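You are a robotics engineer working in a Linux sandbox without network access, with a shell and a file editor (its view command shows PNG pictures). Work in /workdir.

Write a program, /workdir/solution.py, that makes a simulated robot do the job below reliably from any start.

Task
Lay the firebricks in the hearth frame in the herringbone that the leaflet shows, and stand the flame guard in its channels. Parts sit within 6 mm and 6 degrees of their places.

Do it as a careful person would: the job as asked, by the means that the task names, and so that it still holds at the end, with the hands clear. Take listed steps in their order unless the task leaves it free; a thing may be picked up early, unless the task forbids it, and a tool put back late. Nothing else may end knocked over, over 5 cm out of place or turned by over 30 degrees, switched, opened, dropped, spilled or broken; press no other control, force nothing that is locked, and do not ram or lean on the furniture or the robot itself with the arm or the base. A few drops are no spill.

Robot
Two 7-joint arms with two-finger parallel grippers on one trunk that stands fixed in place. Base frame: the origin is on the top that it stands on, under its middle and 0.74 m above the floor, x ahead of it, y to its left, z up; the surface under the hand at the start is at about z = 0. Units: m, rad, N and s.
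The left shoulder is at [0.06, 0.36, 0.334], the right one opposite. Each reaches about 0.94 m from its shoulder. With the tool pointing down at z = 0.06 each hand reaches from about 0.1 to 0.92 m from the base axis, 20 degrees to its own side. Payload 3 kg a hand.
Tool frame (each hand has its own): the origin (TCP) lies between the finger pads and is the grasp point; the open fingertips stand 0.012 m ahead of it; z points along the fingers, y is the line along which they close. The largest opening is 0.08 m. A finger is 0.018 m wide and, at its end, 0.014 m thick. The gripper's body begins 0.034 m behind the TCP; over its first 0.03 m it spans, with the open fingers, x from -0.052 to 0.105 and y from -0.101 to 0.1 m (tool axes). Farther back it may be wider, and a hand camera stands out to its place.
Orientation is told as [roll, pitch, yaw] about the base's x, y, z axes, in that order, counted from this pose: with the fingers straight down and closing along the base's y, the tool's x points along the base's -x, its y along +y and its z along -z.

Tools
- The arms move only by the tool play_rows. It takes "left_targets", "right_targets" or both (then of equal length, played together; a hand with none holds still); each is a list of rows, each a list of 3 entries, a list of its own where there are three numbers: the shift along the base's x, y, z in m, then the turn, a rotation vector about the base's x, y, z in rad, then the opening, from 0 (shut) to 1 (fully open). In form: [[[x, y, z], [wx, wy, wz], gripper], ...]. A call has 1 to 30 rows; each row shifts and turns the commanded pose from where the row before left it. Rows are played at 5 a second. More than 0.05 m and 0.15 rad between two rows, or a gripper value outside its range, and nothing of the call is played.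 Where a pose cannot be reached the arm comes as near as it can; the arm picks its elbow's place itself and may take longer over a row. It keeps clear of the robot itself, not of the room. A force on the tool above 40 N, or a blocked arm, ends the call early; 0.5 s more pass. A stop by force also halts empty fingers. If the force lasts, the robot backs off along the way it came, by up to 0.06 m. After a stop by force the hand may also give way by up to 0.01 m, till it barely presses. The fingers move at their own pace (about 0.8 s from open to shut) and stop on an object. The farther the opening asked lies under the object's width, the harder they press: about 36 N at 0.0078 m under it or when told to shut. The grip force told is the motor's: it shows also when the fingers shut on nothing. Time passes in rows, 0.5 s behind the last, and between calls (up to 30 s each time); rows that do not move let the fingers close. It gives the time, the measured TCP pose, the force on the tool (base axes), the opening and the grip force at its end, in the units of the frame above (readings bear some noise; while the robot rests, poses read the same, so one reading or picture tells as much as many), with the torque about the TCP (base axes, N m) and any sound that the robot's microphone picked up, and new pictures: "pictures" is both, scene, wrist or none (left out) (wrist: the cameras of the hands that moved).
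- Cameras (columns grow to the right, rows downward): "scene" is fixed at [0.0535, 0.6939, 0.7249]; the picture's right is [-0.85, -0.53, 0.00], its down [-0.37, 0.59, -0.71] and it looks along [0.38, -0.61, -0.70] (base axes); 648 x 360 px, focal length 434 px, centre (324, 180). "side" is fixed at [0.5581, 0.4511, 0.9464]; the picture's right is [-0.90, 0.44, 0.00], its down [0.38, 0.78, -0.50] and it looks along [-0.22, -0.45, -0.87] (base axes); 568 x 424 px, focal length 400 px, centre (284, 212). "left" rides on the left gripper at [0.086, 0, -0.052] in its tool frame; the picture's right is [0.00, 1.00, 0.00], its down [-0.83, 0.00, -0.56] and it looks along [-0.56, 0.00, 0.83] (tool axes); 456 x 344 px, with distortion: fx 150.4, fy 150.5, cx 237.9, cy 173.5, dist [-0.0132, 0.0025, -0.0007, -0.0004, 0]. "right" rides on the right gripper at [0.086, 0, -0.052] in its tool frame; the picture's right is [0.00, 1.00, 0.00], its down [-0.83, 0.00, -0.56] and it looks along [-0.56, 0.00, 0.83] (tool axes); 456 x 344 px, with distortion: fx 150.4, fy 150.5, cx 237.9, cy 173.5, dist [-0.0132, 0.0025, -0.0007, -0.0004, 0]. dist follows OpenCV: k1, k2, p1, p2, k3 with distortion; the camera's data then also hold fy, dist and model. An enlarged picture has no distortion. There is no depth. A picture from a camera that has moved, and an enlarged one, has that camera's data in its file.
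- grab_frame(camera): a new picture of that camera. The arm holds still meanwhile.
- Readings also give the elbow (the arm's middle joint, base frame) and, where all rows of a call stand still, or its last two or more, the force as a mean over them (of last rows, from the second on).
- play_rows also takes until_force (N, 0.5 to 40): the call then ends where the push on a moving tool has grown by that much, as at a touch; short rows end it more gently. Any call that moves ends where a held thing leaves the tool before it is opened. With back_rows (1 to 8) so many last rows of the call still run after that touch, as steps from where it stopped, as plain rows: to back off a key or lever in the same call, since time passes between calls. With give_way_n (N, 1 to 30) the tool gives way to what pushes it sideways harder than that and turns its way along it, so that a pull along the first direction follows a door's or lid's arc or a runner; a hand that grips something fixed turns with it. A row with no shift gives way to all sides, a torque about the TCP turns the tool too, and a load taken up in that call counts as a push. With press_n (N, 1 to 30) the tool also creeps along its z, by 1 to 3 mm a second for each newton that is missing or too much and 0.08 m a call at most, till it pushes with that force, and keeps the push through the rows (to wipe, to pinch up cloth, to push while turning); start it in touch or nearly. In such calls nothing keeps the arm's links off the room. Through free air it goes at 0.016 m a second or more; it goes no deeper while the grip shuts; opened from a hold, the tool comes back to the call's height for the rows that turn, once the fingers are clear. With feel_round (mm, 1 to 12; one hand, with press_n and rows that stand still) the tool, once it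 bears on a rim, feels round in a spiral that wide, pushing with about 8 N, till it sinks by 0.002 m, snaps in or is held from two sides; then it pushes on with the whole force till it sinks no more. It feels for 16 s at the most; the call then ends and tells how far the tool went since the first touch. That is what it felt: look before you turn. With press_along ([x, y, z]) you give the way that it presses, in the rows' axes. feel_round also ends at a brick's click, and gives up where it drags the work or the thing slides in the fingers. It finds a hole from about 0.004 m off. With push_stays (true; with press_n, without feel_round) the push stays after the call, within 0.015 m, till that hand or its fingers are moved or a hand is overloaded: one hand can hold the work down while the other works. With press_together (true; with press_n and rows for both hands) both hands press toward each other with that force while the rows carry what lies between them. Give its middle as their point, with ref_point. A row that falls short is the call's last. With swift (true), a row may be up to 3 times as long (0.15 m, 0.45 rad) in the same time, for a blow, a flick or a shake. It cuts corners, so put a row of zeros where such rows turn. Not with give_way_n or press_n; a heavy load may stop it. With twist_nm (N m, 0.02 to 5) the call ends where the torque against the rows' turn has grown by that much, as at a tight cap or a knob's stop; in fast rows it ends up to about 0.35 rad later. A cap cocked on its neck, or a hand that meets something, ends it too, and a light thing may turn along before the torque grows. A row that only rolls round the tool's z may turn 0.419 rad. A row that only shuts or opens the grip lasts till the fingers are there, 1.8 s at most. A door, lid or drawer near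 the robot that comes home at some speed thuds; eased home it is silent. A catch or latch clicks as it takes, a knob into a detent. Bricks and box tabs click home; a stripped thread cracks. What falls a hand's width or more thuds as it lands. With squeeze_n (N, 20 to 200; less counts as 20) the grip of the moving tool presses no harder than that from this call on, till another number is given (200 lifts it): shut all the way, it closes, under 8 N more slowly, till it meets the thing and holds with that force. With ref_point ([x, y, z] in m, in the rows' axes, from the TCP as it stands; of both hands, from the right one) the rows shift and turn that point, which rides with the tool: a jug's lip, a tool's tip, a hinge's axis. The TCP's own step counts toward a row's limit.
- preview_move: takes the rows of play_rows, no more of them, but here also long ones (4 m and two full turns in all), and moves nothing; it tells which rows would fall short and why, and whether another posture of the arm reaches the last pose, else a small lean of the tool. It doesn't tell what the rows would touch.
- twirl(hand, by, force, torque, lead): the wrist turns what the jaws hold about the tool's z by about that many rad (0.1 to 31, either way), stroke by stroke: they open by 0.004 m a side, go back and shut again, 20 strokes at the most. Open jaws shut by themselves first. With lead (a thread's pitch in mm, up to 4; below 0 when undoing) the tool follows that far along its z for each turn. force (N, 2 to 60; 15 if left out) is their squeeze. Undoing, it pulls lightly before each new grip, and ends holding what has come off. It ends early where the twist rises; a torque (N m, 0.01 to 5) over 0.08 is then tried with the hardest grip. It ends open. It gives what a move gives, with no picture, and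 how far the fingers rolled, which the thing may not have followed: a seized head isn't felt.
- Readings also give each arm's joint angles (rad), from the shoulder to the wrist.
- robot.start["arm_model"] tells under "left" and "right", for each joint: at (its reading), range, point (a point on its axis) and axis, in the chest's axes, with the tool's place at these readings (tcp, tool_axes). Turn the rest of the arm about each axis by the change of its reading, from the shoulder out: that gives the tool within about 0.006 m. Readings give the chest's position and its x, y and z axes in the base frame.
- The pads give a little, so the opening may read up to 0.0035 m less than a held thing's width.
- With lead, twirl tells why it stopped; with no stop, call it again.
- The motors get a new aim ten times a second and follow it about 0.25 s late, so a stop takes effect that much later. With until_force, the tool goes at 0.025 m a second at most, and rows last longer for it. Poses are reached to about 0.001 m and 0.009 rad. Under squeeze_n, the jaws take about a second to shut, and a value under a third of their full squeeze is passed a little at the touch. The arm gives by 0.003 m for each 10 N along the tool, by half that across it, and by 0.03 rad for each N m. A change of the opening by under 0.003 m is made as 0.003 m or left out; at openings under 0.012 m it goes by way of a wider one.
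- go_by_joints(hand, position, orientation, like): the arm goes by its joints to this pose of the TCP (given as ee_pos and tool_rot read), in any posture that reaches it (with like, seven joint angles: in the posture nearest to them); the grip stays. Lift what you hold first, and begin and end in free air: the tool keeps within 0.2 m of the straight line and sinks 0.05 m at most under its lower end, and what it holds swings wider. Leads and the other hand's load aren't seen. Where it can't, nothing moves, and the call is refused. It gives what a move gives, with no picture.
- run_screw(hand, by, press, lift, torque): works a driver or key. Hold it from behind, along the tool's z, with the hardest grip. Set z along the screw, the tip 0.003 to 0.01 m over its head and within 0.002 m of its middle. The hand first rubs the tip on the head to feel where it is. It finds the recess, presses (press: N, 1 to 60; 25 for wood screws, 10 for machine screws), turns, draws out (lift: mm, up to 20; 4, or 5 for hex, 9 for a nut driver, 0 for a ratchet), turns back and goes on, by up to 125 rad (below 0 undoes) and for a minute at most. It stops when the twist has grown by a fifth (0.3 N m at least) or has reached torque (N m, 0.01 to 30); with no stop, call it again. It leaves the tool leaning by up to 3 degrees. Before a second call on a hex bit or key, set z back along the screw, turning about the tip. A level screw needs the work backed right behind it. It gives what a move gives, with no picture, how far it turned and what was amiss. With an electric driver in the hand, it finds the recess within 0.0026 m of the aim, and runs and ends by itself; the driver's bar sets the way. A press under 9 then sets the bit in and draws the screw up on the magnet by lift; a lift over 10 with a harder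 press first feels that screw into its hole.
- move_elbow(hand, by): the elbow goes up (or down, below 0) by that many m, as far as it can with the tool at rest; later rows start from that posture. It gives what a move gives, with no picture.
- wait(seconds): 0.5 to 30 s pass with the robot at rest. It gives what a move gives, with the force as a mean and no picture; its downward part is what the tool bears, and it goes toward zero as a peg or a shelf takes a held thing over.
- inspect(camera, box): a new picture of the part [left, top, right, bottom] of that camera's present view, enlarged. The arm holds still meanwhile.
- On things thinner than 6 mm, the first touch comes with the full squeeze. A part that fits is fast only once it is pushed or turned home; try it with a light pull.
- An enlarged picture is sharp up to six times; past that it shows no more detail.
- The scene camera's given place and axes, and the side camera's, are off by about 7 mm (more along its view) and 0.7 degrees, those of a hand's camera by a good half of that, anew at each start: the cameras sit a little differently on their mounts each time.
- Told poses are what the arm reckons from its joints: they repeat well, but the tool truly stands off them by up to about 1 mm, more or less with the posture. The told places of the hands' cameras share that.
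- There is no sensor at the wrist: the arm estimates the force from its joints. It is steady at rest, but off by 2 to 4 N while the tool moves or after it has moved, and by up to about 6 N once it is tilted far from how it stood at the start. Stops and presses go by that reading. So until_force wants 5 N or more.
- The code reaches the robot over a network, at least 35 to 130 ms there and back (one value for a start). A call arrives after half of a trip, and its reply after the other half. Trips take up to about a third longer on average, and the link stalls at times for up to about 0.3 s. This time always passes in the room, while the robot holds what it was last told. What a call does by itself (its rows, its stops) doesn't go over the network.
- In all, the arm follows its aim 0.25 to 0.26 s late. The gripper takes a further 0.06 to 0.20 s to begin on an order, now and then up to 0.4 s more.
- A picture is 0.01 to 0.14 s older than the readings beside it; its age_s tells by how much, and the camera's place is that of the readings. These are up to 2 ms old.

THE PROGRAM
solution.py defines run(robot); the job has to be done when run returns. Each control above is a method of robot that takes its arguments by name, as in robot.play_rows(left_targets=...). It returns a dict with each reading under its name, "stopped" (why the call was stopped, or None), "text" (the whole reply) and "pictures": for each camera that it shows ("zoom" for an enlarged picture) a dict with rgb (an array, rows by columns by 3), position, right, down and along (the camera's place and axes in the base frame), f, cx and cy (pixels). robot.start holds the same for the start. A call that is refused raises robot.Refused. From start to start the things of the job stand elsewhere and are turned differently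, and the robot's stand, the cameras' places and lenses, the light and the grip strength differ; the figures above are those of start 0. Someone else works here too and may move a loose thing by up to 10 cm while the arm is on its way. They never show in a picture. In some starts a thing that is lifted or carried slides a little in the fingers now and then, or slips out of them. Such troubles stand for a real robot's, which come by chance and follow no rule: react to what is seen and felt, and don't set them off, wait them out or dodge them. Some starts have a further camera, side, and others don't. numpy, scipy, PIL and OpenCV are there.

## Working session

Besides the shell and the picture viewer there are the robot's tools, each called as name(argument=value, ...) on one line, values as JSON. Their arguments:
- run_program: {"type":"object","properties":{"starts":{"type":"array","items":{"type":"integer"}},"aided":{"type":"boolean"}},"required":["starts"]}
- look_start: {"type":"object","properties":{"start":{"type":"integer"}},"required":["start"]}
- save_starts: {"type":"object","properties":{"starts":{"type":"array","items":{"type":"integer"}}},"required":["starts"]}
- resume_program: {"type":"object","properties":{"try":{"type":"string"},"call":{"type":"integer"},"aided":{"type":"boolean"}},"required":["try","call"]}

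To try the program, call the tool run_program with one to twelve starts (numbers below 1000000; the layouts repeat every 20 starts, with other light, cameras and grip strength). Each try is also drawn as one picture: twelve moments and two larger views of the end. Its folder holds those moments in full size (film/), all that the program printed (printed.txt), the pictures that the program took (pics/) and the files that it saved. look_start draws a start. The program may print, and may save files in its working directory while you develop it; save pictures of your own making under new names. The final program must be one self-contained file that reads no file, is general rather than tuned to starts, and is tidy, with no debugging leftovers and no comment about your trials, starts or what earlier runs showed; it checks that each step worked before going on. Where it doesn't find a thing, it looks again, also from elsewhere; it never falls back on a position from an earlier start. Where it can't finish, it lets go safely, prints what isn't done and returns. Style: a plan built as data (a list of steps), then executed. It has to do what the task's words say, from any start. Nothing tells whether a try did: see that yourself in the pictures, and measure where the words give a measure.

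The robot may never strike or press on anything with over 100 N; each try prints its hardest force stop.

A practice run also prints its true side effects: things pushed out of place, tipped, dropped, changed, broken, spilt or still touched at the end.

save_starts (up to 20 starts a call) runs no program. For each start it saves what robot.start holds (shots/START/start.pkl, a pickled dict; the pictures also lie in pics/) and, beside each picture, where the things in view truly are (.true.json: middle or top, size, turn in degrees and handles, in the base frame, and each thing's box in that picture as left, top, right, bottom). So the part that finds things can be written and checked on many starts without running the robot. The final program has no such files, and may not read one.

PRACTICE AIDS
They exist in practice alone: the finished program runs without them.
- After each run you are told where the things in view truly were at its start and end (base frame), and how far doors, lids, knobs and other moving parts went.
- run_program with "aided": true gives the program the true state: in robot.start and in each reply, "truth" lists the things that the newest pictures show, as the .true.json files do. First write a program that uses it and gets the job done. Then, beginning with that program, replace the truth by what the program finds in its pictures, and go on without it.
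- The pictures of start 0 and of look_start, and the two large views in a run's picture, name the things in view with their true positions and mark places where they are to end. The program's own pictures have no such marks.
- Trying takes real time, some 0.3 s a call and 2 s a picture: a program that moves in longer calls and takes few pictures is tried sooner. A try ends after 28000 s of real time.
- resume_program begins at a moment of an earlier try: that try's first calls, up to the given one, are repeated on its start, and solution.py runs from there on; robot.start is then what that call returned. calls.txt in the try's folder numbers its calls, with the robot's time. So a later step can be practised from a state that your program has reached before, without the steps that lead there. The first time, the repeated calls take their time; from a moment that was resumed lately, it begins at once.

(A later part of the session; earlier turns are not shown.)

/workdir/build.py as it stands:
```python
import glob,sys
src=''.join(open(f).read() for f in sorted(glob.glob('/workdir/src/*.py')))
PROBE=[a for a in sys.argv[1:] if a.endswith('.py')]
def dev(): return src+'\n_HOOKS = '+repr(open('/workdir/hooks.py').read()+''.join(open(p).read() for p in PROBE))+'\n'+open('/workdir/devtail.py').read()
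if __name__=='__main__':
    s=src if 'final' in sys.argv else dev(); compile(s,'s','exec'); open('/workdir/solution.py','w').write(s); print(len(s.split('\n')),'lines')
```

```bash
cd /workdir && cat src/j_guard.py src/k_run.py src/a_head.py; cat tmp/stress.py; ls tmp/state_*
```

```text
# ---------------------------------------------------------------------------------- standing the guard

GUARD_GAP = 0.024                           # the opening round the guard
GUARD_GRIP = pose((0, 0, 0.007 + FINGERTIP)) @ FINGERS_DOWN     # the tool's pose in the guard's frame
LOW_CORNER = pose(GUARD.halves[0] * (1, 0, -1))
LEDGE = pose((0, -0.04, 2 * HALF_HEIGHT))   # from its seat to where it stands on the bricks
SLANT = 0.05                                # with which the guard goes into the first channel
GUARD_LIFT = 0.05
PINCH_GAP = 0.076                           # the opening across the guard's width
PINCH = inverse(ON_SIDE) @ flat_pose(0, 0, FINGERTIP - GUARD.halves[0, 1], np.pi) @ FINGERS_DOWN     # as it lies with its y up
END_GRIP = pose((-0.09, 0, 0)) @ GUARD_GRIP @ pose(turn=(0, -0.4, 0))       # leaves room for a hand that pinches the guard


class Fitter(Worker):
    """Takes the flame guard and stands it in the frame's channels."""

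    @property
    def seat(self):
        return self.scene.frame.pose @ GUARD_IN_FRAME

    def stand(self):
        guard = self.scene.guard
        if not guard:
            raise Trouble("the flame guard is not to be seen")
        guard.pose = unrolled(right_way_up(guard))
        if tilt_of(guard.pose) < 0.7:
            ends = [self.ways_to(at, GUARD_GRIP) for at in (guard.pose, self.seat)]
            hand = min(self.hands, key=lambda hand: sum(min(hand.effort(*way) for way in ways) for ways in ends))
            if distance(guard.pose, self.seat) > 0.006 or not self.survey.guard_stands(hand):
                self.take(hand)
                self.bring(hand)
        elif choice := self.choose_pinch():
            giver, turn, pinch = choice
            self.pick_up(giver, turn, pinch)
            self.hand_over(giver, giver.other)
            self.regrip(giver.other)
            self.bring(giver.other)
        else:
            self.drag(self.ways_clear([guard], lambda guard, things: guard.boxes.gap_to(things) / 3))

    def ways_to(self, at, tool):
        """For both ways round, a pose above that of the tool with the guard at `at`, and the way down."""
        return [(raised(at @ turn @ tool, GUARD_LIFT), [at @ turn @ tool]) for turn in half_turns(self.scene.guard)]

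    def grasp(self, hand, grip, width):
        hand.shut()
        if not -0.0025 < hand.opening - width < 0.002:
            raise Trouble("the fingers have not closed on the guard")
        hand.load, hand.held = self.scene.guard, inverse(grip)
        self.scene.guard_waits, self.scene.guard_taken = False, True

    def take(self, hand):
        """Takes the standing guard by its faces."""
        self.survey.measure_guard(self.survey.guard_views(hand, self.scene.guard))
        guard = self.scene.guard
        hand.gap = GUARD_GAP
        ways = self.ways_to(levelled(guard.pose) if tilt_of(guard.pose) < 0.05 else guard.pose, GUARD_GRIP)
        above, (grip,) = ways[hand.travel(ways)]
        hand.settle(backed(grip, 0.028))
        hand.feel_to(grip)
        hand.settle(grip)
        self.grasp(hand, GUARD_GRIP, 2 * guard.half[1])
        hand.feel_to(above, 20)

    # ---- a guard that has fallen over

    def choose_pinch(self):
        """The hand, the way round and the spot at which the lying guard is best pinched; None if there is no room."""
        scene, guard = self.scene, self.scene.guard

        def cost(hand, turn, pinch):
            tool = guard.pose @ turn @ pinch
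            room = min(HAND_BODY.at(tool).gap_to(scene.obstacles(guard)),
                       finger_boxes(PINCH_GAP).at(backed(tool, 0.002)).gap_to(scene.things(guard)))
            from_tried = np.array([distance(tool, old) for _, old in self.tried])
            if room < 0 or (from_tried < 0.04).sum() > 1:
                return np.inf
            return hand.effort(backed(tool, GUARD_LIFT), [tool]) + 20 * pinch[0, 3] + (from_tried < 0.02).sum()

        pinches = [shifted(PINCH, (along, 0, 0)) for along in (0, 0.015, 0.03)]
        choices = itertools.product(self.hands, (np.eye(4), pose(turn=(0, np.pi, 0))), pinches)
        lowest, choice = min(((cost(*choice), choice) for choice in choices), key=lambda pair: pair[0])
        return choice if lowest < np.inf else None

    def pick_up(self, hand, turn, pinch):
        """Pinches the lying guard by its long edges, with the fingertips just off the ground, and lifts it."""
        guard = self.scene.guard
        guard.pose = guard.pose @ turn
        self.tried.append((hand, guard.pose @ pinch))
        hand.other.park()
        hand.gap = PINCH_GAP
        hand.travel([(backed(guard.pose @ pinch, GUARD_LIFT), [guard.pose @ pinch])])
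        self.survey.measure_guard(hand.views(guard.boxes.corners()))
        guard.pose = unrolled(guard.pose)
        tool = guard.pose @ pinch
        hand.move(backed(tool, 0.012), 0.01)
        hand.settle(backed(tool, 0.012))
        if hand.touch(backed(tool, -0.006), 6, 0.001):
            hand.move(backed(hand.pose, 0.0004))
        else:
            pinch = backed(pinch, -0.006)
        self.grasp(hand, pinch, 2 * guard.half[2])
        hand.move(raised(hand.pose, 0.07), 0.01)
        self.tried.pop()

    def hand_over(self, giver, taker):
        """The giver holds the guard out between the arms, and the taker grips its faces near one end."""
        guard = giver.load
        offers = [pose((0.42, 0, 0.27), (np.copysign(0.75, taker.arm.shoulder[1]), 0, 0)) @ tool_pose(0, 0, 0, yaw) for yaw in (0, np.pi)]
        giver.travel([(offer, [backed(offer, GUARD_LIFT)]) for offer in offers])
        drooping = [guard.pose @ pose(turn=(0, 0, droop)) for droop in (-0.3, -0.15, 0.15, 0.3)]
        refit(giver.views(guard.boxes.corners()), guard, drooping, PINCHED, Boxes(), 0.005)
        guard.pose = max((guard.pose, guard.pose @ pose(turn=(np.pi, 0, 0))), key=lambda a: a[2, 2])
        giver.hold(guard)
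        taker.gap, grip = 0.05, guard.pose @ END_GRIP
        taker.travel([(backed(grip, GUARD_LIFT), [grip])])
        taker.feel_to(grip)
        self.grasp(taker, END_GRIP, 2 * guard.half[1])
        giver.open(PINCH_GAP)
        giver.move(backed(giver.pose, GUARD_LIFT))
        giver.park()

    def regrip(self, hand):
        """Stands the guard on the hearth and slides the fingers along it to its middle."""
        guard, tool = hand.load, inverse(hand.held)
        rests = [self.scene.frame.pose @ flat_pose(0, 0, SEAT + HALF_HEIGHT + guard.half[2], k * np.pi / 2) for k in range(4)]
        rests = [rest for rest in rests if HAND_BODY.at(rest @ tool).gap_to(self.scene.room) > 0.005]
        rest = rests[hand.travel([(raised(rest @ tool, GUARD_LIFT), [rest @ tool, rest @ GUARD_GRIP]) for rest in rests])]
        self.square(hand, rest)
        hand.open(0.012)
        hand.feel_to(rest @ GUARD_GRIP)
        self.grasp(hand, GUARD_GRIP, 2 * guard.half[1])
        hand.move(raised(hand.pose, GUARD_LIFT), 0.01)

    # ---- putting it in

    def bring(self, hand):
        guard = hand.load
        turns = half_turns(guard)
        turn = turns[hand.travel(self.ways_to(self.seat, inverse(hand.held)))]
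        for attempt in range(4):
            self.survey.follow_hearth(hand.views(self.scene.frame.boxes.corners()))
            self.square(hand, self.seat @ LEDGE @ turn)
            hand.move(raised(hand.pose, GUARD_LIFT - LEDGE[2, 3]), 0.01)
            try:
                self.let_in(hand, self.seat @ turn, turns[attempt % 2])
                break
            except Trouble:
                if not hand.load:
                    raise
                hand.feel_to(raised(self.seat @ turn @ inverse(hand.held), GUARD_LIFT), 25)
        else:
            raise Trouble("the guard does not go between the posts")
        hand.open(GUARD_GAP)
        guard.pose = self.seat @ turn
        hand.move(raised(hand.pose, GUARD_LIFT), 0.01)
        if not self.survey.guard_stands(hand):
            raise Trouble("the guard does not stand in its channels")

    @staticmethod
    def square(hand, rest):
        """Presses the guard's lower edge on a level surface. That levels it in the fingers and tells how far it sticks out."""
        tool = rest @ inverse(hand.held)
        hand.move(raised(tool, hand.pose[2, 3] - tool[2, 3]))
        hand.settle(raised(tool, 0.018))
        if not hand.touch(raised(tool, -0.014), 14):
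            raise Trouble("the guard is not in the fingers as it should be")
        hand.held = inverse(raised(tool, hand.pose[2, 3] - tool[2, 3])) @ rest

    @staticmethod
    def let_in(hand, seat, end):
        """Dips one corner into its channel, slides it up to the channel's end and then lowers the other one."""
        def tool(short, height, slant):
            return seat @ end @ LOW_CORNER @ pose((-short, 0, height), (0, slant, 0)) @ inverse(end @ LOW_CORNER) @ inverse(hand.held)

        dipped = POST_HEIGHT - 0.008
        hand.move(tool(0.005, POST_HEIGHT + 0.016, SLANT), 0.01)
        hand.settle(tool(0.005, POST_HEIGHT + 0.005, SLANT))
        hand.feel_to(tool(0.005, dipped, SLANT), 7)
        for _ in range(2):
            hand.touch(tool(-0.005, dipped, SLANT), 7, 0.0005)
            short = (inverse(seat @ end)[:3, :3] @ (tool(0, dipped, SLANT) - hand.pose)[:3, 3])[0] + 0.0008
            if short < 0.003:
                break
        hand.settle(tool(short, dipped, SLANT))
        hand.feel_to(tool(short, dipped - 0.002, 0), 10)
        hand.touch(tool(short, -0.001, 0), 14)
        if hand.pose[2, 3] > tool(short, 0.007, 0)[2, 3]:
            raise Trouble("the guard sticks")


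# ---------------------------------------------------------------------------------- the plan

TRIES = 10


@dataclass
class Step:
    """A step is tried until it is done. If it is `vital`, the job ends where it keeps failing; otherwise it is left out."""
    name: str
    done: Callable[[], bool]
    action: Callable[[], None]
    vital: bool = False
    failures: int = 0


class Job:
    """The hands, what is known of the scene, and the workers that act on it."""

    def __init__(self, robot):
        readings = dict(robot.start)
        self.scene = Scene(wall=min(NEAREST_WALL, readings["right_ee_pos"][1] - 0.135))
        self.hands = left, right = [Hand(robot, side, readings, self.scene) for side in HANDS]
        left.other, right.other = right, left
        self.survey = Survey(self.scene, left, right)
        self.layer, self.fitter = Layer(self.survey), Fitter(self.survey)

    def is_laid(self, number):
        return number < len(self.survey.places) and self.survey.places[number] in self.scene.laid

    def lay(self, number):
        self.layer.lay(self.survey.places[number])

    def has_room(self):
        return self.survey.parts_known and not self.layer.lack_of_room()

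    def recover(self):
        """Frees the hands after a step went wrong; everything is then looked for anew."""
        scene = self.scene
        self.survey.frame_known = self.survey.parts_known = False
        for hand in sorted(self.hands, key=lambda hand: bool(hand.load)):
            if hand.load:
                with suppress(Trouble):
                    hand.feel_to(raised(hand.pose, max(0.0, 0.04 - hand.load.boxes.corners()[:, 2].min())), 25)
                    self.layer.put_aside(hand)
            with suppress(Trouble):
                if hand.load:
                    hand.set_down()
                elif hand.gap == 0:
                    hand.open(min(hand.opening + 0.008, MAX_OPENING))
                if hand.pose[2, 3] < 0.09 or hand.shell.at(hand.pose).gap_to(scene.things()) < 0.01:
                    hand.move(backed(hand.pose, 0.04), 0.01)

    def withdraw(self):
        for hand in self.hands:
            hand.park()


def make_plan(job):
    survey = job.survey
    return [
        Step("read the leaflet", lambda: bool(survey.places), survey.read_leaflet, vital=True),
        Step("find the frame", lambda: survey.frame_known, survey.find_frame, vital=True),
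        *[Step(f"calibrate the {hand.side} camera", lambda hand=hand: hand.calibrated, partial(survey.calibrate, hand), vital=True)
          for hand in job.hands],
        Step("find the side wall", lambda: survey.wall_known, survey.find_wall, vital=True),
        Step("find the parts", lambda: survey.parts_known, survey.find_parts, vital=True),
        Step("make room for the hand", job.has_room, job.layer.pull_frame),
        *[Step(f"lay brick {n + 1}", partial(job.is_laid, n), partial(job.lay, n)) for n in range(sum(BRICKS.values()))],
        Step("stand the guard", lambda: job.scene.guard_stands, job.fitter.stand),
        Step("check the hearth", lambda: survey.checked, survey.check_hearth),
        Step("withdraw the hands", lambda: all(hand.parked for hand in job.hands), job.withdraw),
    ]


def run(robot):
    job = Job(robot)
    plan = make_plan(job)
    for _ in range(TRIES * len(plan)):
        step = next((step for step in plan if not step.done() and (step.vital or step.failures < TRIES)), None)
        if not step or step.failures == TRIES:
            break
        try:
            step.action()
        except Exception as trouble:        # whatever went wrong, the hands have to be freed
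            print(f"{step.name}: {trouble}")
            job.recover()
        step.failures = 0 if step.done() else step.failures + 1
    with suppress(Trouble):
        job.withdraw()
    undone = [step.name for step in plan if not step.done()]
    print("Not done: " + ", ".join(undone) if undone else "The hearth is finished.")
"""Lays the firebricks in the hearth frame as the leaflet shows and stands the flame guard in its channels.

The job is a list of steps (see make_plan), which run() works through. All things are found with
the two hand cameras: a coarse search in a plan view, then a fit of their edges. Lengths are in
metres, angles in radians, and a pose is a 4 x 4 matrix in the base frame.
"""
import itertools
from collections.abc import Callable
from contextlib import suppress
from dataclasses import dataclass, field, replace
from functools import partial

import cv2
import numpy as np
from scipy.spatial.transform import Rotation

HANDS = ("left", "right")
UP = np.array([0.0, 0.0, 1.0])


class Trouble(Exception):
    """A step did not work out."""


class Touch(Trouble):
    """A move was ended by a force."""


class Refusal(Trouble):
    """The robot would not make a move."""


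_S=dict(rng=None,load=None,left=None,guard=0,bricks=0)
_follow=Hand.follow
def _f(s,path,**o):
    if _S['rng'] is None: _S['rng']=np.random.default_rng(int(s.lens['rgb'].astype(np.int64).sum())%100003)
    rng=_S['rng']
    if not s.load:
        if not s.other.load: _S['load']=None
        return _follow(s,path,**o)
    if s.load is not _S['load']:
        _S['load']=s.load; g=s.load is s.scene.guard
        _S['left']=rng.uniform(0.03,0.45 if g else 0.55) if (_S['guard']<1 if g else _S['bricks']<6 and rng.random()<0.08+0.045*len(s.scene.laid)) else 9
    for k,(a,b) in enumerate(zip([s.pose]+path,path)):
        _S['left']-=distance(a,b)
        if _S['left']<0:
            first=max(0,k-26); _follow(s,path[:first],**o); rows=s.rows(path[first:k+3]); gap=min(1,(s.opening+0.014)/MAX_OPENING)
            for r in rows[s.side+'_targets'][k-first:]: r[2]=gap
            body=s.load; _S['guard' if body is s.scene.guard else 'bricks']+=1; _S['load']=None
            with suppress(Trouble): s.command(s.robot.play_rows,**rows,**o)
            s.open(gap*MAX_OPENING); s.shut(); P('DROP at',_fmt(body.pose),body.finish); raise Trouble('dropped')
    _follow(s,path,**o)
Hand.follow=_f
tmp/state_019_start29_531.pkl
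tmp/state_019_start36_462.pkl
tmp/state_023_start36_529.pkl
tmp/state_028_start42_66.pkl
tmp/state_028_start46_595.pkl
tmp/state_028_start46_66.pkl
tmp/state_028_start47_66.pkl
tmp/state_028_start47_943.pkl
tmp/state_028_start48_66.pkl
tmp/state_031_start51_280.pkl
tmp/state_031_start51_66.pkl
tmp/state_032_start57_229.pkl
tmp/state_032_start57_370.pkl
tmp/state_032_start57_66.pkl
tmp/state_032_start60_712.pkl
tmp/state_032_start60_862.pkl
tmp/state_040_start62_770.pkl
tmp/state_040_start65_643.pkl
tmp/state_043_start69_648.pkl
```

```bash
cd /workdir && cat src/hh_worker.py; sed -n 1,25p src/i_bricks.py; diff <(cat src/*.py) tmp/final_v2.py; tail -30 runs/049_start102/out.txt | cut -c1-200
```

```text
# ---------------------------------------------------------------------------------- moving things out of the way

HOVER = 0.035                               # height over a grip from which the hand looks
EASY = 1.4                                  # the effort up to which the wrist is not turned over
BOARD_REACH = (0.16, 0.13, 1.0)             # half the size of the space that a parts board takes up


class Worker:
    """What the work on the bricks and that on the guard have in common."""

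    def __init__(self, survey):
        self.survey, self.scene, self.hands = survey, survey.scene, (survey.left, survey.right)
        self.tried = []                     # hands and tool poses with which taking a thing has not worked
        self.drags = []

    def put_aside(self, hand):
        """Sets what the hand holds down on a free spot near the middle of the hand's board.

        A brick that is held by its faces is set down leaning, so that it settles flat.
        """
        body, tool, middle = hand.load, inverse(hand.held), self.survey.board_middle(hand)
        roll = np.pi / 2 if body is self.scene.guard else 1.03
        lie = resting(body, min((pose(turn=(sign * roll, 0, 0)) for sign in (0, -1, 1)), key=lambda lie: (lie @ tool)[2, 2]), 0.0)
        things = self.scene.things(body) + self.scene.leaflet.boxes
        spots = [flat_pose(*(middle + (x, y, 0)), yaw) @ lie for x in np.arange(-0.09, 0.16, 0.03) for y in np.arange(-0.3, 0.31, 0.03)
                 for yaw in np.arange(4) * np.pi / 2]
        hand.other.park()
        for spot in sorted(spots, key=lambda spot: np.linalg.norm(spot[:3, 3] - middle) + 0.02 * angle(spot, body.pose)):
            above, low = raised(spot @ tool, HOVER), raised(spot @ tool, -BOARD_TOP - 0.002)
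            if (body.shape.at(spot).gap_to(things) > 0.03 and hand_boxes(MAX_OPENING).at(low).gap_to(things) > 0.01
                    and hand.effort(above, [low]) < EASY):
                hand.travel([(above, [low])])
                hand.set_down()
                self.survey.parts_known = False
                return
        raise Trouble("there is no free spot to set it down")

    def ways_clear(self, bodies, room):
        """Ways (cost, body, shift) to draw one of the bodies to where `room(body)`, the room for a grip, is enough.

        They lead away from the arms' bases and toward a board, but not against its edge.
        """
        ways, middles = [], [self.survey.board_middle(hand) for hand in self.hands]
        boards = Boxes([pose(middle) for middle in middles], [BOARD_REACH] * 2)
        for body, heading, length in itertools.product(bodies, np.arange(16) * np.pi / 8, (0.025, 0.05, 0.07)):
            shift = length * flat_pose(0, 0, 0, yaw_of(body.pose) + heading)[:3, 0]
            things = self.scene.things(body) + LEAFLET.at(self.scene.leaflet.pose)
            gaps = [body.shape.at(shifted(body.pose, share * shift)).gap_to(things) for share in (0, 0.3, 0.6, 1)]
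            if min(gaps) > min(gaps[0], 0) - 0.002:
                moved = replace(body, pose=shifted(body.pose, shift))
                strayed = min(np.linalg.norm((middle - moved.position)[:2]) for middle in middles)
                cramped = 0.24 - min(np.linalg.norm((hand.arm.shoulder - moved.position)[:2]) for hand in self.hands)
                on_table = body.position[2] - body.half.min() < BOARD_TOP / 2
                bump = on_table * (min(body.boxes.gap_to(boards), 0.0) - moved.boxes.gap_to(boards))
                ways.append((strayed + np.maximum((cramped, bump, 0.01 - room(moved, things)), 0) @ (10, 20, 50), body, shift))
        return ways

    def drag(self, choices):
        """Presses the fingertips on a body that leaves them no room for a grip, and draws it along the best of the ways.

        The hand leans where it has no room to stand upright.
        """
        choices = sorted(choices, key=lambda choice: choice[0] + 0.2 * sum(old @ choice[2] > 0 for old in self.drags))
        for (pitch, count), (_, body, shift) in itertools.product(((0.0, 4), (0.95, 12)), choices):
            top = body.position[2] + body.half.min() / np.abs(body.pose[2, body.half.argmin()]).clip(0.5) + 0.009 * np.sin(pitch)
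            tools = [backed(tool_pose(*body.position[:2], top, yaw_of(body.pose) + 2 * np.pi * k / count, pitch), FINGERTIP)
                     for k in range(count)]
            ways = [(raised(tool, HOVER), [tool, shifted(tool, shift)]) for tool in tools
                    if min(HAND_BODY.at(at).gap_to(self.scene.obstacles(body)) for at in (tool, shifted(tool, shift))) > 0.003]
            efforts = {hand: min((hand.effort(*way) for way in ways), default=np.inf) for hand in self.hands}
            if min(efforts.values()) < np.inf:
                break
        else:
            raise Trouble("there is no room to take it, nor to draw it clear")
        self.drags.append(shift)
        hand = min(efforts, key=efforts.get)
        hand.other.park()
        hand.gap = 0.012
        _, (tool, _) = ways[hand.travel(ways)]
        if not hand.touch(raised(tool, -0.008)):
            raise Trouble("it is not where it was")
        stroke = [hand.pose] * 5 + glide(hand.pose, shifted(hand.pose, shift), 0.003)
        hand.command(hand.robot.play_rows, **hand.rows(stroke), press_n=18, press_along=[0.0, 0.0, -1.0])
        hand.command(hand.robot.play_rows, **hand.rows(glide(hand.pose, raised(hand.pose, HOVER + 0.01), 0.01)))
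        body.pose = shifted(body.pose, shift)
        self.survey.frame_known = self.survey.parts_known = False


# ---------------------------------------------------------------------------------- laying bricks

GRIP_GAP, RELEASE_GAP = 0.061, 0.056        # openings on the way to a brick, and to let it go
RIM_GAP = 0.02                              # the opening round the frame's rim
LOOK_HEIGHT, SLIDE_HEIGHT = 0.028, 0.016    # heights of a brick over its seat: above the others, and between them but above the rim
SAFE_DROP, MOST_DROP = 0.0105, 0.0165       # how far a brick is let fall where the fingers have no room beside it
STEEP = 0.85                                # the tilt from which a brick counts as standing on a side
JOINT = 0.0007                              # the gap aimed at between bricks
IN_FINGERS = np.array([0.004, 0.001, 0.003, 0.012, 0.08, 0.012])


@dataclass
class Grip:
    """How to take a brick: `turn` makes the fingers close along its y, `tool` is the tool's pose in that frame, `gap` the opening.

    The hand comes down `aside` of the middle. An `upright` grip takes no notice of the brick's tilt.
    A grip `by_faces` is for a brick that stands on a side.
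    """
    cost: float
    brick: Body
    turn: np.ndarray
    tool: np.ndarray
    aside: float = 0.0
    gap: float = GRIP_GAP
    upright: bool = False
1409,1412c1409
<         """Looks for the guard in its holders on a board, and then anywhere.
< 
<         Once it has been taken out, a close look tells whether it has dropped back into them or into the channels.
<         """
---
>         """Looks for the guard in its holders on a board, unless it has been taken out of them, and then anywhere."""
1417,1423d1413
<         if scene.guard_taken and scene.holders:
<             with suppress(Trouble):
<                 hand = self.left if scene.holders.position[1] > 0 else self.right
<                 scene.guard_waits = self.guard_is_in(hand, scene.holders.pose @ GUARD_IN_POSTS)
<         if scene.guard_taken and not scene.guard_waits:
<             with suppress(Trouble):
<                 self.guard_stands(self.right)
1469,1476d1458
<     def guard_is_in(self, hand, seat):
<         """Looks whether the guard stands at this seat between two posts."""
<         scene, guard = self.scene, Body(GUARD, seat, "mirror")
<         fit_edges(self.guard_views(hand, guard), {guard: spread(0.0015, 0.001, 0.01, 0.005)}, scene.hiders(scene.guard), 0.003)
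<         if guard.match * guard.contrast > 0.45 and np.abs(guard.boxes.corners() - GUARD.at(seat).corners()).max() < 0.005:
<             scene.guard = guard
<         return scene.guard is guard
< 
1479,1480c1461,1466
<         self.scene.guard_stands = self.guard_is_in(hand, self.scene.frame.pose @ GUARD_IN_FRAME)
<         return self.scene.guard_stands
---
>         scene, guard = self.scene, self.scene.guard
>         views = self.guard_views(hand, guard)
>         fit_edges(views, {guard: spread(0.0015, 0.001, 0.01, 0.005)}, scene.hiders(guard), 0.003)
>         off = inverse(scene.frame.pose @ GUARD_IN_FRAME) @ guard.pose
>         scene.guard_stands = guard.match > 0.65 and np.linalg.norm(off[:3, 3]) < 0.004 and tilt_of(off) < 0.05
>         return scene.guard_stands
1548c1534
<             things = self.scene.things(body) + LEAFLET.at(self.scene.leaflet.pose)
---
>             things = self.scene.things(body) + self.scene.leaflet.boxes
1649d1634
<         deepest = brick.position[2] + HALF_HEIGHT - (BOARD_TOP + 0.0035 + 0.009 * np.sin(abs(pitch)))
1656c1641
<             tool = tool_on_brick(along, min(max(0.013, 0.006 + 0.026 * abs(lean)), deepest), pitch, skew)
---
>             tool = tool_on_brick(along, max(0.013, 0.006 + 0.026 * abs(lean)), pitch, skew)
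1661,1662c1646
<     """The most room that the hand has for a grip on the brick; that of an awkward grip counts less."""
<     return max((hand_boxes(grip.gap).at(grip.pose).gap_to(things) - 0.002 * grip.cost for grip in rough_grips_of(brick)), default=0.0)
---
>     return max(finger_boxes(GRIP_GAP).at(brick.pose @ turn @ tool_on_brick(0, 0.008)).gap_to(things) for turn in half_turns(brick))
2087c2071
< TRIES = 10
---
> TRIES = 6
[743] is_seated True off(-2.0,1.6,0.0 y-180.0 t0.0) 2(239.9,-112.2,14.5 y-84.6 t0.1) m1.00/243 err[-0.1 -0.2 -0.5] 0.4/0.1 0s
[743] is_seated True off(-0.3,0.4,0.0 y-0.3 t0.0) 2(286.1,-56.0,14.5 y95.1 t0.1) m0.99/248 err[ 1.1  1.  -0.5] 0.1/0.1 0s
[743] is_seated True off(0.5,-2.0,0.0 y179.8 t0.0) 2(364.2,-75.6,14.5 y-174.9 t0.1) m1.00/212 err[ 1.2 -0.6 -0.5] 0.1/0.1 0s
[743] is_seated True off(-0.1,-1.2,0.0 y-0.4 t0.0) 1(334.0,-27.4,14.5 y5.0 t0.1) m0.96/140 err[ 1.  -0.4 -0.5] -0.0/0.1 0s
[743] is_seated True off(-1.7,-0.5,0.0 y90.1 t0.0) 1(232.8,-36.1,14.6 y95.5 t0.1) m0.97/142 err[-0.2 -0.1 -0.4] -0.5/0.1 0s
[751] follow_hearth (341.0,-100.9,-0.7 y5.3 t0.0) m0.89/46 err[ 0.2  0.  -0.7] -0.7/0.0 1s
[751] is_seated True off(-0.9,-2.1,-0.0 y-179.8 t0.0) 2(272.5,-184.7,14.2 y-174.5 t0.0) m1.00/202 err[-0.5 -0.7 -0.8] -0.5/0.0 0s
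[751] is_seated True off(-0.2,-2.0,0.0 y179.9 t0.0) 1(348.0,-177.6,14.2 y-174.8 t0.0) m1.00/125 err[-0.  -1.6 -0.8] -0.8/0.0 0s
[751] is_seated True off(-3.0,0.2,0.0 y-0.2 t0.0) 2(395.5,-149.1,14.2 y95.1 t0.0) m1.00/196 err[ 0.5 -2.1 -0.8] 0.1/0.0 0s
[751] is_seated True off(0.6,-0.6,0.0 y89.9 t0.0) 1(448.2,-166.9,14.2 y95.2 t0.0) m1.00/104 err[ 1.2 -1.9 -0.8] -0.8/0.0 0s
[751] is_seated True off(-0.5,-0.6,0.0 y-0.1 t0.0) 2(441.3,-92.1,14.3 y95.2 t0.0) m1.00/188 err[ 1.3 -1.1 -0.7] -0.8/0.0 0s
[751] is_seated True off(0.1,-1.9,0.0 y0.2 t0.0) 2(318.7,-130.0,14.2 y5.5 t0.0) m0.95/232 err[ 0.7  0.  -0.8] -0.5/0.0 0s
[751] is_seated True off(-2.0,1.7,0.0 y-179.9 t0.0) 2(240.0,-112.3,14.2 y-84.6 t0.0) m1.00/244 err[-0.  -0.3 -0.8] 0.4/0.0 0s
[751] is_seated True off(0.1,0.5,0.0 y-0.2 t0.0) 2(286.1,-55.7,14.3 y95.1 t0.0) m1.00/248 err[ 1.1  1.3 -0.7] 0.1/0.0 0s
[751] is_seated True off(0.5,-2.0,0.0 y179.8 t0.0) 2(364.3,-75.7,14.3 y-174.9 t0.0) m1.00/209 err[ 1.3 -0.7 -0.7] 0.1/0.0 0s
[751] is_seated True off(-0.1,-1.1,-0.0 y-0.3 t0.0) 1(334.0,-27.4,14.3 y5.0 t0.0) m0.99/141 err[ 1.  -0.4 -0.7] -0.0/0.0 0s
[751] is_seated True off(-1.7,-0.6,0.0 y90.2 t0.0) 1(232.8,-36.3,14.3 y95.5 t0.0) m0.99/142 err[-0.2 -0.3 -0.7] -0.5/0.0 0s
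[759] follow_hearth (341.1,-101.0,-0.3 y5.3 t0.1) m0.78/54 err[ 0.3 -0.  -0.3] -0.7/0.1 1s
[759] is_seated True off(-0.8,-2.1,0.0 y-179.9 t0.0) 2(272.8,-184.8,14.7 y-174.6 t0.1) m1.00/200 err[-0.2 -0.8 -0.3] -0.6/0.1 0s
[759] is_seated True off(-0.2,-2.1,0.0 y179.9 t0.0) 1(348.1,-177.8,14.6 y-174.8 t0.1) m1.00/124 err[ 0.1 -1.8 -0.4] -0.8/0.1 0s
[759] is_seated True off(-2.9,0.3,0.0 y-0.2 t0.0) 2(395.5,-149.1,14.6 y95.1 t0.1) m1.00/195 err[ 0.5 -2.1 -0.4] 0.1/0.1 0s
[759] is_seated True off(0.5,-0.4,0.0 y89.9 t0.0) 1(448.2,-166.8,14.5 y95.2 t0.1) m1.00/104 err[ 1.2 -1.8 -0.5] -0.8/0.1 0s
[759] is_seated True off(-0.5,-0.5,0.0 y-0.0 t0.0) 2(441.3,-92.2,14.6 y95.3 t0.1) m1.00/189 err[ 1.3 -1.2 -0.4] -0.7/0.1 0s
[759] is_seated True off(0.1,-1.8,0.0 y0.1 t0.0) 2(318.9,-130.0,14.7 y5.4 t0.1) m0.94/233 err[ 0.9  0.  -0.3] -0.6/0.1 0s
[759] is_seated True off(-2.0,1.7,0.0 y179.9 t0.0) 2(240.1,-112.4,14.7 y-84.8 t0.1) m1.00/245 err[ 0.1 -0.4 -0.3] 0.2/0.1 0s
[759] is_seated True off(-0.2,0.5,0.0 y-0.2 t0.0) 2(286.3,-56.1,14.7 y95.1 t0.1) m1.00/249 err[ 1.3  0.9 -0.3] 0.1/0.1 0s
[759] is_seated True off(0.4,-2.0,0.0 y179.9 t0.0) 2(364.3,-75.8,14.6 y-174.8 t0.1) m1.00/212 err[ 1.3 -0.8 -0.4] 0.2/0.1 0s
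[759] is_seated True off(-0.2,-1.2,0.0 y-0.2 t0.0) 1(334.1,-27.5,14.7 y5.1 t0.1) m0.99/142 err[ 1.1 -0.5 -0.3] 0.1/0.1 0s
[759] is_seated True off(-1.6,-0.5,0.0 y90.1 t0.0) 1(233.1,-36.2,14.8 y95.4 t0.1) m0.99/142 err[ 0.1 -0.2 -0.2] -0.6/0.1 0s
[760] swing True right -> [-0.1 -0.7  0.1  2.4  0.   1.4 -0. ] off 0.007 2s
```

```bash
cd /workdir && grep -v -E "is_seated|follow_hearth|swing|check_hold" runs/049_start102/out.txt | awk -F'[][]' '$2>=340' | cut -c1-190 | head -70; (time python mkres.py 049_start102 353) 2>&1 | tail -4
```

```text
[353] find_guard (485.7,-391.9,37.9 y96.6 t0.2) m0.96/232 err[ 0.7 -0.9 -0.1] -0.4/0.2 waits True truth [([0.485, -0.391, 0.038], -83.0, 0, [0.008, 0.068])] 11s
[353] find_parts laid 8 loose 4 wall -0.700 guard (485.7,-391.9,37.9 y96.6 t0.2) m0.96/232 err[ 0.7 -0.9 -0.1] -0.4/0.2
[353] lay ==== the long brick at column 3, row 3
[353] choose None 7s
[353] choose ROUGH right cost 1.88 room 5.0 brick (220.8,-418.6,19.7 y-9.8 t4.6) tool (32.3,0.0,8.2 y180.0 t31.5) aside 0.0 11s
[363] take True opening 0.0485 q[-0.2  0.  -0.1  3.  -0.1  0.7 -0. ] 23s
[366] STOP play_rows stopped in row 20 (right hand): the force on the tool changed by as much as was asked; the commanded pose now lies on the row's line, as far along as the tool got
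[366] touch True short [ 0.5  0.  11.3] F[0.8, 2.0, -0.8] 2(310.3,-450.3,18.5 y-89.6 t0.2) m0.98/224 err[ 0.3 -0.3 -0.5] -0.6/0.2 6s
[368] put_aside (310.3,-503.7,60.8 y90.2 t31.4) 14s
[393] find_guard (485.5,-392.4,38.0 y96.6 t0.4) m0.98/257 err[ 0.5 -1.4 -0. ] -0.4/0.4 waits True truth [([0.485, -0.391, 0.038], -83.0, 0, [0.008, 0.068])] 8s
[393] find_parts laid 8 loose 4 wall -0.700 guard (485.5,-392.4,38.0 y96.6 t0.4) m0.98/257 err[ 0.5 -1.4 -0. ] -0.4/0.4
[393] lay ==== the long brick at column 3, row 3
[393] choose left cost 1.01 room 12.7 brick (310.4,-450.2,19.9 y90.1 t0.4) tool (32.4,0.0,14.8 y180.0 t11.5) aside 0 8s
[403] take True opening 0.0484 q[ 0.9  1.3  0.7  0.9 -0.8  1.  -3.2] 27s
[409] aim [ 0.1 -1. ] free [-0.1  1.   0. ] 0s
[418] let_in drop 11.5 miss [-0.2 -0.8 -0.4] [ 0.2 -2.7 -2.2] F[-0.2, 1.0, -1.1] 13s
[422] lay ==== the square brick at column 3, row 4
[422] choose left cost 0.06 room 14.9 brick (385.6,-344.8,20.5 y-23.5 t1.7) tool (0.0,0.0,15.0 y180.0 t0.0) aside 0 0s
[431] take True opening 0.0482 q[ 1.1  1.1  0.1  1.1 -0.1  1.   0.8] 11s
[437] aim [ 0.  -0.6] free [0.9 1.1 0. ] 0s
[446] let_in drop 9.0 miss [-0.5 -0.1  0.1] [-2.1 -1.2 -4.5] F[-0.3, -0.5, -0.8] 17s
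[450] lay ==== the long brick at column 4, row 4
[450] choose None 0s
[450] choose None 0s
[450] choose None 0s
[450] choose None 0s
[450] choose None 0s
[453] STOP play_rows stopped in row 22 (left hand): the force on the tool changed by as much as was asked; the commanded pose now lies on the row's line, as far along as the tool got
[453] touch True short [ 0.7 -0.6  6.8] F[-1.8, 0.3, 0.3] None 4s
[455] drag [-23.7   8.1   0. ] 16 choices 14s
[463] find_frame (341.6,-101.2,-0.9 y5.2 t0.1) m0.99/107 err[ 0.8 -0.2 -0.9] -0.8/0.1 11s
[488] find_guard (484.6,-392.2,37.8 y97.2 t0.7) m0.98/275 err[ 1.6 -1.2 -0.2] 0.2/0.7 waits True truth [([0.483, -0.391, 0.038], -83.0, 0, [0.008, 0.068])] 8s
[488] find_parts laid 10 loose 2 wall -0.700 guard (484.6,-392.2,37.8 y97.2 t0.7) m0.98/275 err[ 1.6 -1.2 -0.2] 0.2/0.7
[488] lay ==== the long brick at column 4, row 4
[488] choose None 0s
[488] choose ROUGH left cost 3.99 room 2.5 brick (512.1,-239.4,17.2 y97.8 t4.7) tool (18.5,3.0,8.2 y-151.4 t31.5) aside 0.0 0s
[496] take False opening 0.08 q[ 0.9  0.8  0.   1.8 -0.1 -0.  -3.1] 17s
[496] lay ==== the long brick at column 4, row 4
[496] choose None 0s
[496] choose None 0s
[496] choose None 0s
[496] choose None 0s
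[496] choose None 0s
[505] STOP play_rows stopped in row 20 (right hand): the force on the tool changed by as much as was asked; the commanded pose now lies on the row's line, as far along as the tool got
[505] touch True short [-0.6 -0.2  8.1] F[0.3, 2.4, 0.5] None 4s
[507] drag [-4.  24.7  0. ] 11 choices 24s
[511] find_frame (341.0,-101.2,0.1 y5.3 t0.0) m0.98/106 err[ 0.1 -0.3  0.1] -0.7/0.0 6s
[536] find_guard (484.6,-391.9,37.9 y97.0 t0.3) m0.97/235 err[ 1.6 -0.9 -0.1] 0.0/0.3 waits True truth [([0.483, -0.391, 0.038], -83.0, 0, [0.008, 0.068])] 8s
[536] find_parts laid 10 loose 2 wall -0.700 guard (484.6,-391.9,37.9 y97.0 t0.3) m0.97/235 err[ 1.6 -0.9 -0.1] 0.0/0.3
[536] lay ==== the long brick at column 4, row 4
[536] choose None 0s
[536] choose ROUGH right cost 3.88 room 2.1 brick (512.0,-219.0,15.1 y101.8 t3.2) tool (29.1,1.7,9.5 y-151.4 t17.2) aside 0.0 0s
[541] take False opening 0.0798 q[ 0.3  0.3  0.   2.4 -0.9  0.4 -1.1] 12s
[541] lay ==== the long brick at column 4, row 4
[541] choose None 0s
[541] choose None 0s
[541] choose None 0s
[541] choose None 0s
[541] choose None 0s
[548] STOP play_rows stopped in row 22 (left hand): the force on the tool changed by as much as was asked; the commanded pose now lies on the row's line, as far along as the tool got
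[548] touch True short [ 0.9 -1.   8.9] F[-1.1, -1.4, 0.8] None 5s
[550] drag [  4.2 -24.6   0. ] 9 choices 21s
[558] find_frame (341.1,-101.3,0.4 y5.3 t0.0) m0.97/104 err[ 0.3 -0.3  0.4] -0.7/0.0 11s
[583] find_guard (484.4,-392.1,37.9 y97.0 t0.4) m0.98/256 err[ 1.4 -1.1 -0.1] 0.0/0.4 waits True truth [([0.483, -0.391, 0.038], -83.0, 0, [0.008, 0.068])] 6s
[583] find_parts laid 10 loose 2 wall -0.700 guard (484.4,-392.1,37.9 y97.0 t0.4) m0.98/256 err[ 1.4 -1.1 -0.1] 0.0/0.4
[583] lay ==== the long brick at column 4, row 4
[583] choose None 0s
[583] choose None 0s
[583] choose None 0s
[583] choose None 0s

real	1m1.634s
user	1m3.130s
sys	0m0.256s
```

```bash
cd /workdir && (time python mkres.py 049_start102 450) 2>&1 | tail -4; ls -d /workdir/tries* 2>/dev/null; ls runs/049_start102 | head; sed -n 448,453p runs/049_start102/calls.txt | cut -c1-150
```

```text
real	1m19.606s
user	1m22.784s
sys	0m0.304s
calls.txt
film
film.png
log.pkl
out.txt
pics
printed.txt
solution.py
448 571.6 s play_rows
449 571.7 s inspect
450 571.8 s inspect
451 573.0 s preview_move
452 576.5 s play_rows
453 581.5 s play_rows
```

resume_program(try="049_start102", call=450, aided=true)

```text
start 102: the program ran to its end; ended at 938 s after 260 calls; force stops 0; side effects: none; picture: runs/050_start102/film.png
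truly, at the start (base frame, m): hearth frame middle [0.34, -0.092, 0.015], turned 6.0 degrees; long firebrick middle [0.328, -0.476, 0.019], turned -83.0 degrees; square firebrick middle [0.441, -0.468, 0.019], turned 164.0 degrees; long firebrick middle [0.313, -0.345, 0.019], turned -83.0 degrees; square firebrick middle [0.385, -0.343, 0.019], turned -24.0 degrees; long firebrick middle [0.22, -0.418, 0.019], turned 170.0 degrees; long firebrick middle [0.224, -0.294, 0.019], turned 171.0 degrees; long firebrick middle [0.27, 0.128, 0.019], turned -129.0 degrees; long firebrick middle [0.345, 0.281, 0.019], turned -90.0 degrees; long firebrick middle [0.441, 0.24, 0.019], turned 10.0 degrees; square firebrick middle [0.49, 0.123, 0.019], turned 166.0 degrees; square firebrick middle [0.276, 0.314, 0.019], turned -16.0 degrees; long firebrick middle [0.246, 0.236, 0.019], turned 0.0 degrees; flame guard middle [0.484, -0.391, 0.038], turned -83.0 degrees; parts board middle [0.35, -0.407, 0.017], turned -83.0 degrees; firebrick hearth leaflet middle [0.652, -0.097, 0.133], turned -90.0 degrees
truly, at the end (base frame, m): hearth frame middle [0.34, -0.092, 0.015], turned 6.0 degrees; long firebrick middle [0.407, -0.019, 0.015], turned -174.0 degrees; square firebrick middle [0.234, -0.037, 0.015], turned -85.0 degrees; long firebrick middle [0.286, -0.057, 0.015], turned -85.0 degrees; square firebrick middle [0.333, -0.027, 0.015], turned 5.0 degrees; long firebrick middle [0.363, -0.075, 0.015], turned -175.0 degrees; long firebrick middle [0.24, -0.112, 0.015], turned -85.0 degrees; long firebrick middle [0.395, -0.147, 0.015], turned -85.0 degrees; long firebrick middle [0.44, -0.091, 0.015], turned -84.0 degrees; long firebrick middle [0.273, -0.184, 0.015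], turned 6.0 degrees; square firebrick middle [0.348, -0.176, 0.015], turned 96.0 degrees; square firebrick middle [0.448, -0.165, 0.015], turned -84.0 degrees; long firebrick middle [0.319, -0.13, 0.015], turned -174.0 degrees; flame guard middle [0.329, 0.013, 0.034], turned -174.0 degrees
lay brick 11: the left hand has lost what it held
The hearth is finished.
```

```bash
cd /workdir && grep -v -E "is_seated|follow_hearth|swing|check_hold" runs/050_start102/out.txt | cut -c1-190 | head -70; python sc.py 050
```

```text
[1] lay ==== the long brick at column 4, row 4
[1] choose None 0s
[1] choose None 0s
[1] choose None 0s
[1] choose None 0s
[1] choose None 0s
[4] STOP play_rows stopped in row 22 (left hand): the force on the tool changed by as much as was asked; the commanded pose now lies on the row's line, as far along as the tool got
[4] touch True short [ 0.5 -0.5  6.6] F[-0.9, -0.9, 1.5] None 3s
[6] drag [-24.9  -1.6   0. ] 16 choices 11s
[14] find_frame (341.6,-101.0,-0.9 y5.3 t0.1) m0.98/105 err[ 0.7 -0.1 -0.9] -0.7/0.1 9s
[39] find_guard (482.7,-392.8,38.0 y97.6 t0.3) m0.97/235 err[ 0.7 -1.8  0. ] -0.4/0.3 waits True truth [([0.482, -0.391, 0.038], -82.0, 0, [0.008, 0.068])] 9s
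[39] find_parts laid 10 loose 2 wall -0.700 guard (482.7,-392.8,38.0 y97.6 t0.3) m0.97/235 err[ 0.7 -1.8  0. ] -0.4/0.3
      (439.1,-469.9,21.1 y-12.4 t8.9) 1 m0.99
      (509.4,-243.9,13.8 y104.2 t1.5) 2 m0.96 33s
[39] lay ==== the long brick at column 4, row 4
[39] choose None 0s
[39] choose ROUGH left cost 3.24 room 3.5 brick (509.4,-243.9,13.8 y104.2 t1.5) tool (18.9,2.2,12.6 y-159.9 t31.5) aside 0.0 0s
[52] take True opening 0.0487 q[ 0.9  0.8  0.   1.8 -0.2 -0.  -3. ] 15s
[62] STOP play_rows stopped in row 20 (left hand): the force on the tool changed by as much as was asked; the commanded pose now lies on the row's line, as far along as the tool got
[62] touch True short [-0.5  0.5 13. ] F[-0.7, -1.1, -1.1] 2(369.5,209.8,20.2 y90.1 t0.3) m1.00/203 err[-5.5  1.8  1.2] -19.9/-179.7 5s
[64] put_aside (360.1,248.3,66.1 y-69.9 t31.8) 19s
[93] find_guard (482.7,-393.2,37.7 y97.7 t0.4) m0.97/258 err[ 0.7 -2.2 -0.3] -0.3/0.4 waits True truth [([0.482, -0.391, 0.038], -82.0, 0, [0.008, 0.068])] 10s
[93] find_parts laid 10 loose 2 wall -0.700 guard (482.7,-393.2,37.7 y97.7 t0.4) m0.97/258 err[ 0.7 -2.2 -0.3] -0.3/0.4
      (439.6,-470.3,19.3 y76.1 t2.1) 1 m1.00
      (374.8,208.6,20.5 y109.9 t0.7) 2 m1.00 37s
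[93] lay ==== the long brick at column 4, row 4
[93] choose left cost 0.03 room 15.1 brick (374.8,208.6,20.5 y-70.1 t0.7) tool (0.0,0.0,15.0 y180.0 t0.0) aside 0 0s
[102] take True opening 0.0484 q[ 0.2  0.1  0.2  2.9 -0.1  0.2 -0.7] 13s
[106] STOP play_rows stopped in row 7 (left hand): the held thing left the tool; the commanded pose is now the measured one
[106] bring TROUBLE the left hand has lost what it held
[106] lay TROUBLE the left hand has lost what it held
[116] find_frame (341.0,-101.6,0.9 y5.3 t0.1) m0.93/107 err[ 0.1 -0.7  0.9] -0.7/0.1 8s
[141] find_guard (482.4,-393.2,37.7 y97.8 t0.7) m0.98/286 err[ 0.4 -2.2 -0.3] -0.2/0.7 waits True truth [([0.482, -0.391, 0.038], -82.0, 0, [0.008, 0.068])] 10s
[141] find_parts laid 10 loose 2 wall -0.700 guard (482.4,-393.2,37.7 y97.8 t0.7) m0.98/286 err[ 0.4 -2.2 -0.3] -0.2/0.7
      (439.1,-470.4,19.7 y75.9 t2.5) 1 m0.99
      (382.8,165.4,19.5 y90.5 t1.3) 2 m1.00 32s
[141] lay ==== the long brick at column 4, row 4
[141] choose left cost 0.05 room 13.8 brick (382.8,165.4,19.5 y-89.5 t1.3) tool (0.0,0.0,15.0 y180.0 t0.0) aside 0 0s
[150] take True opening 0.0484 q[ 0.2  0.2  0.3  2.8 -0.2  0.2 -0.9] 12s
[156] aim [ 0.2 -0. ] free [ 0.9  1.1 -0. ] 0s
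[165] let_in drop 11.0 miss [-0.2 -0.4  0.6] [-3.8  0.2 -1.5] F[-1.0, -0.9, -1.4] 10s
[169] lay ==== the square brick at column 1, row 4
[169] choose right cost 0.09 room 4.9 brick (439.1,-470.4,19.7 y-14.1 t2.5) tool (0.0,0.0,15.0 y180.0 t0.0) aside 0 2s
[178] take False opening 0.0605 q[-0.2  0.2 -0.1  2.7  0.2  0.2 -0.2] 8s
[178] lay ==== the square brick at column 1, row 4
[178] choose right cost 0.57 room 4.3 brick (440.4,-470.6,18.3 y164.8 t1.0) tool (12.0,0.0,15.0 y180.0 t0.0) aside 0.003 2s
[187] take True opening 0.0483 q[-0.7  0.2  0.3  2.8 -0.2  0.2 -3. ] 10s
[193] aim [-0.6 -0.6] free [-1.1  0.9 -0. ] 0s
[202] let_in drop 9.5 miss [0.1 0.2 0.5] [-2.1  0.4  4. ] F[0.0, 0.6, -2.1] 10s
[211] measure_guard (481.7,-392.1,37.5 y-82.5 t0.1) m0.93/275 err[-0.3 -1.1 -0.5] -0.5/0.1 waits True 0s
[221] grasp right 0.0029 (482.1,-392.4,56.3 y-82.3 t0.4) F[-2.1, 1.2, 0.8] 1s
[222] take right 0.0029 (481.7,-391.6,88.4 y97.5 t0.2) m0.93/275 err[ 0.7 -0.6 -0.6] -0.5/-0.8 q[-1.   0.2  0.9  2.6 -0.3  0.4 -1.5] 16s
[231] STOP play_rows stopped in row 12 (right hand): the force on the tool changed by as much as was asked; the commanded pose now lies on the row's line, as far along as the tool got
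[231] touch True short [ 0.3  0.5 12.8] F[1.8, 0.0, -1.4] (333.4,-25.8,55.1 y5.5 t0.4) m0.93/275 err[-0.6  0.2 -0.9] 0.5/0.4 3s
[231] square (0.0,-0.0,17.8 y-180.0 t0.0) (333.4,-25.8,55.1 y5.5 t0.4) m0.93/275 err[-0.6  0.2 -0.9] 0.5/0.4 9s
[238] STOP play_rows stopped in row 15 (right hand): the force on the tool changed by as much as was asked; the commanded pose now lies on the row's line, as far along as the tool got
[238] touch True short [-5.9 -1.1  0.2] F[-1.0, 1.7, -3.9] (330.1,13.1,58.1 y5.6 t2.8) m0.93/275 err[-0.9  0.1  0.1] -0.4/-0.2 4s
[243] touch False short [ 0.7 -0.2  1.1] F[1.4, 1.8, -2.0] (328.2,13.3,34.6 y5.5 t0.3) m0.93/275 err[-0.8  0.3  0.6] 0.5/0.3 4s
[243] let_in (-1.2,-0.3,0.1 y0.1 t0.4) (328.2,13.3,34.6 y5.5 t0.3) m0.93/275 err[-0.8  0.3  0.6] 0.5/0.3 21s
[250] guard_stands True off (0.7,-0.8,-1.1 y-0.2 t0.2) (330.2,13.0,33.4 y5.2 t0.5) m1.00/265 err[ 1.2  0.  -0.6] -0.8/0.5 4s
050_start102 OK  cells 20 max 1.8mm 1deg z0 guard [0.4 0.  0. ] calls 260 t 938 The hearth is finished.
```

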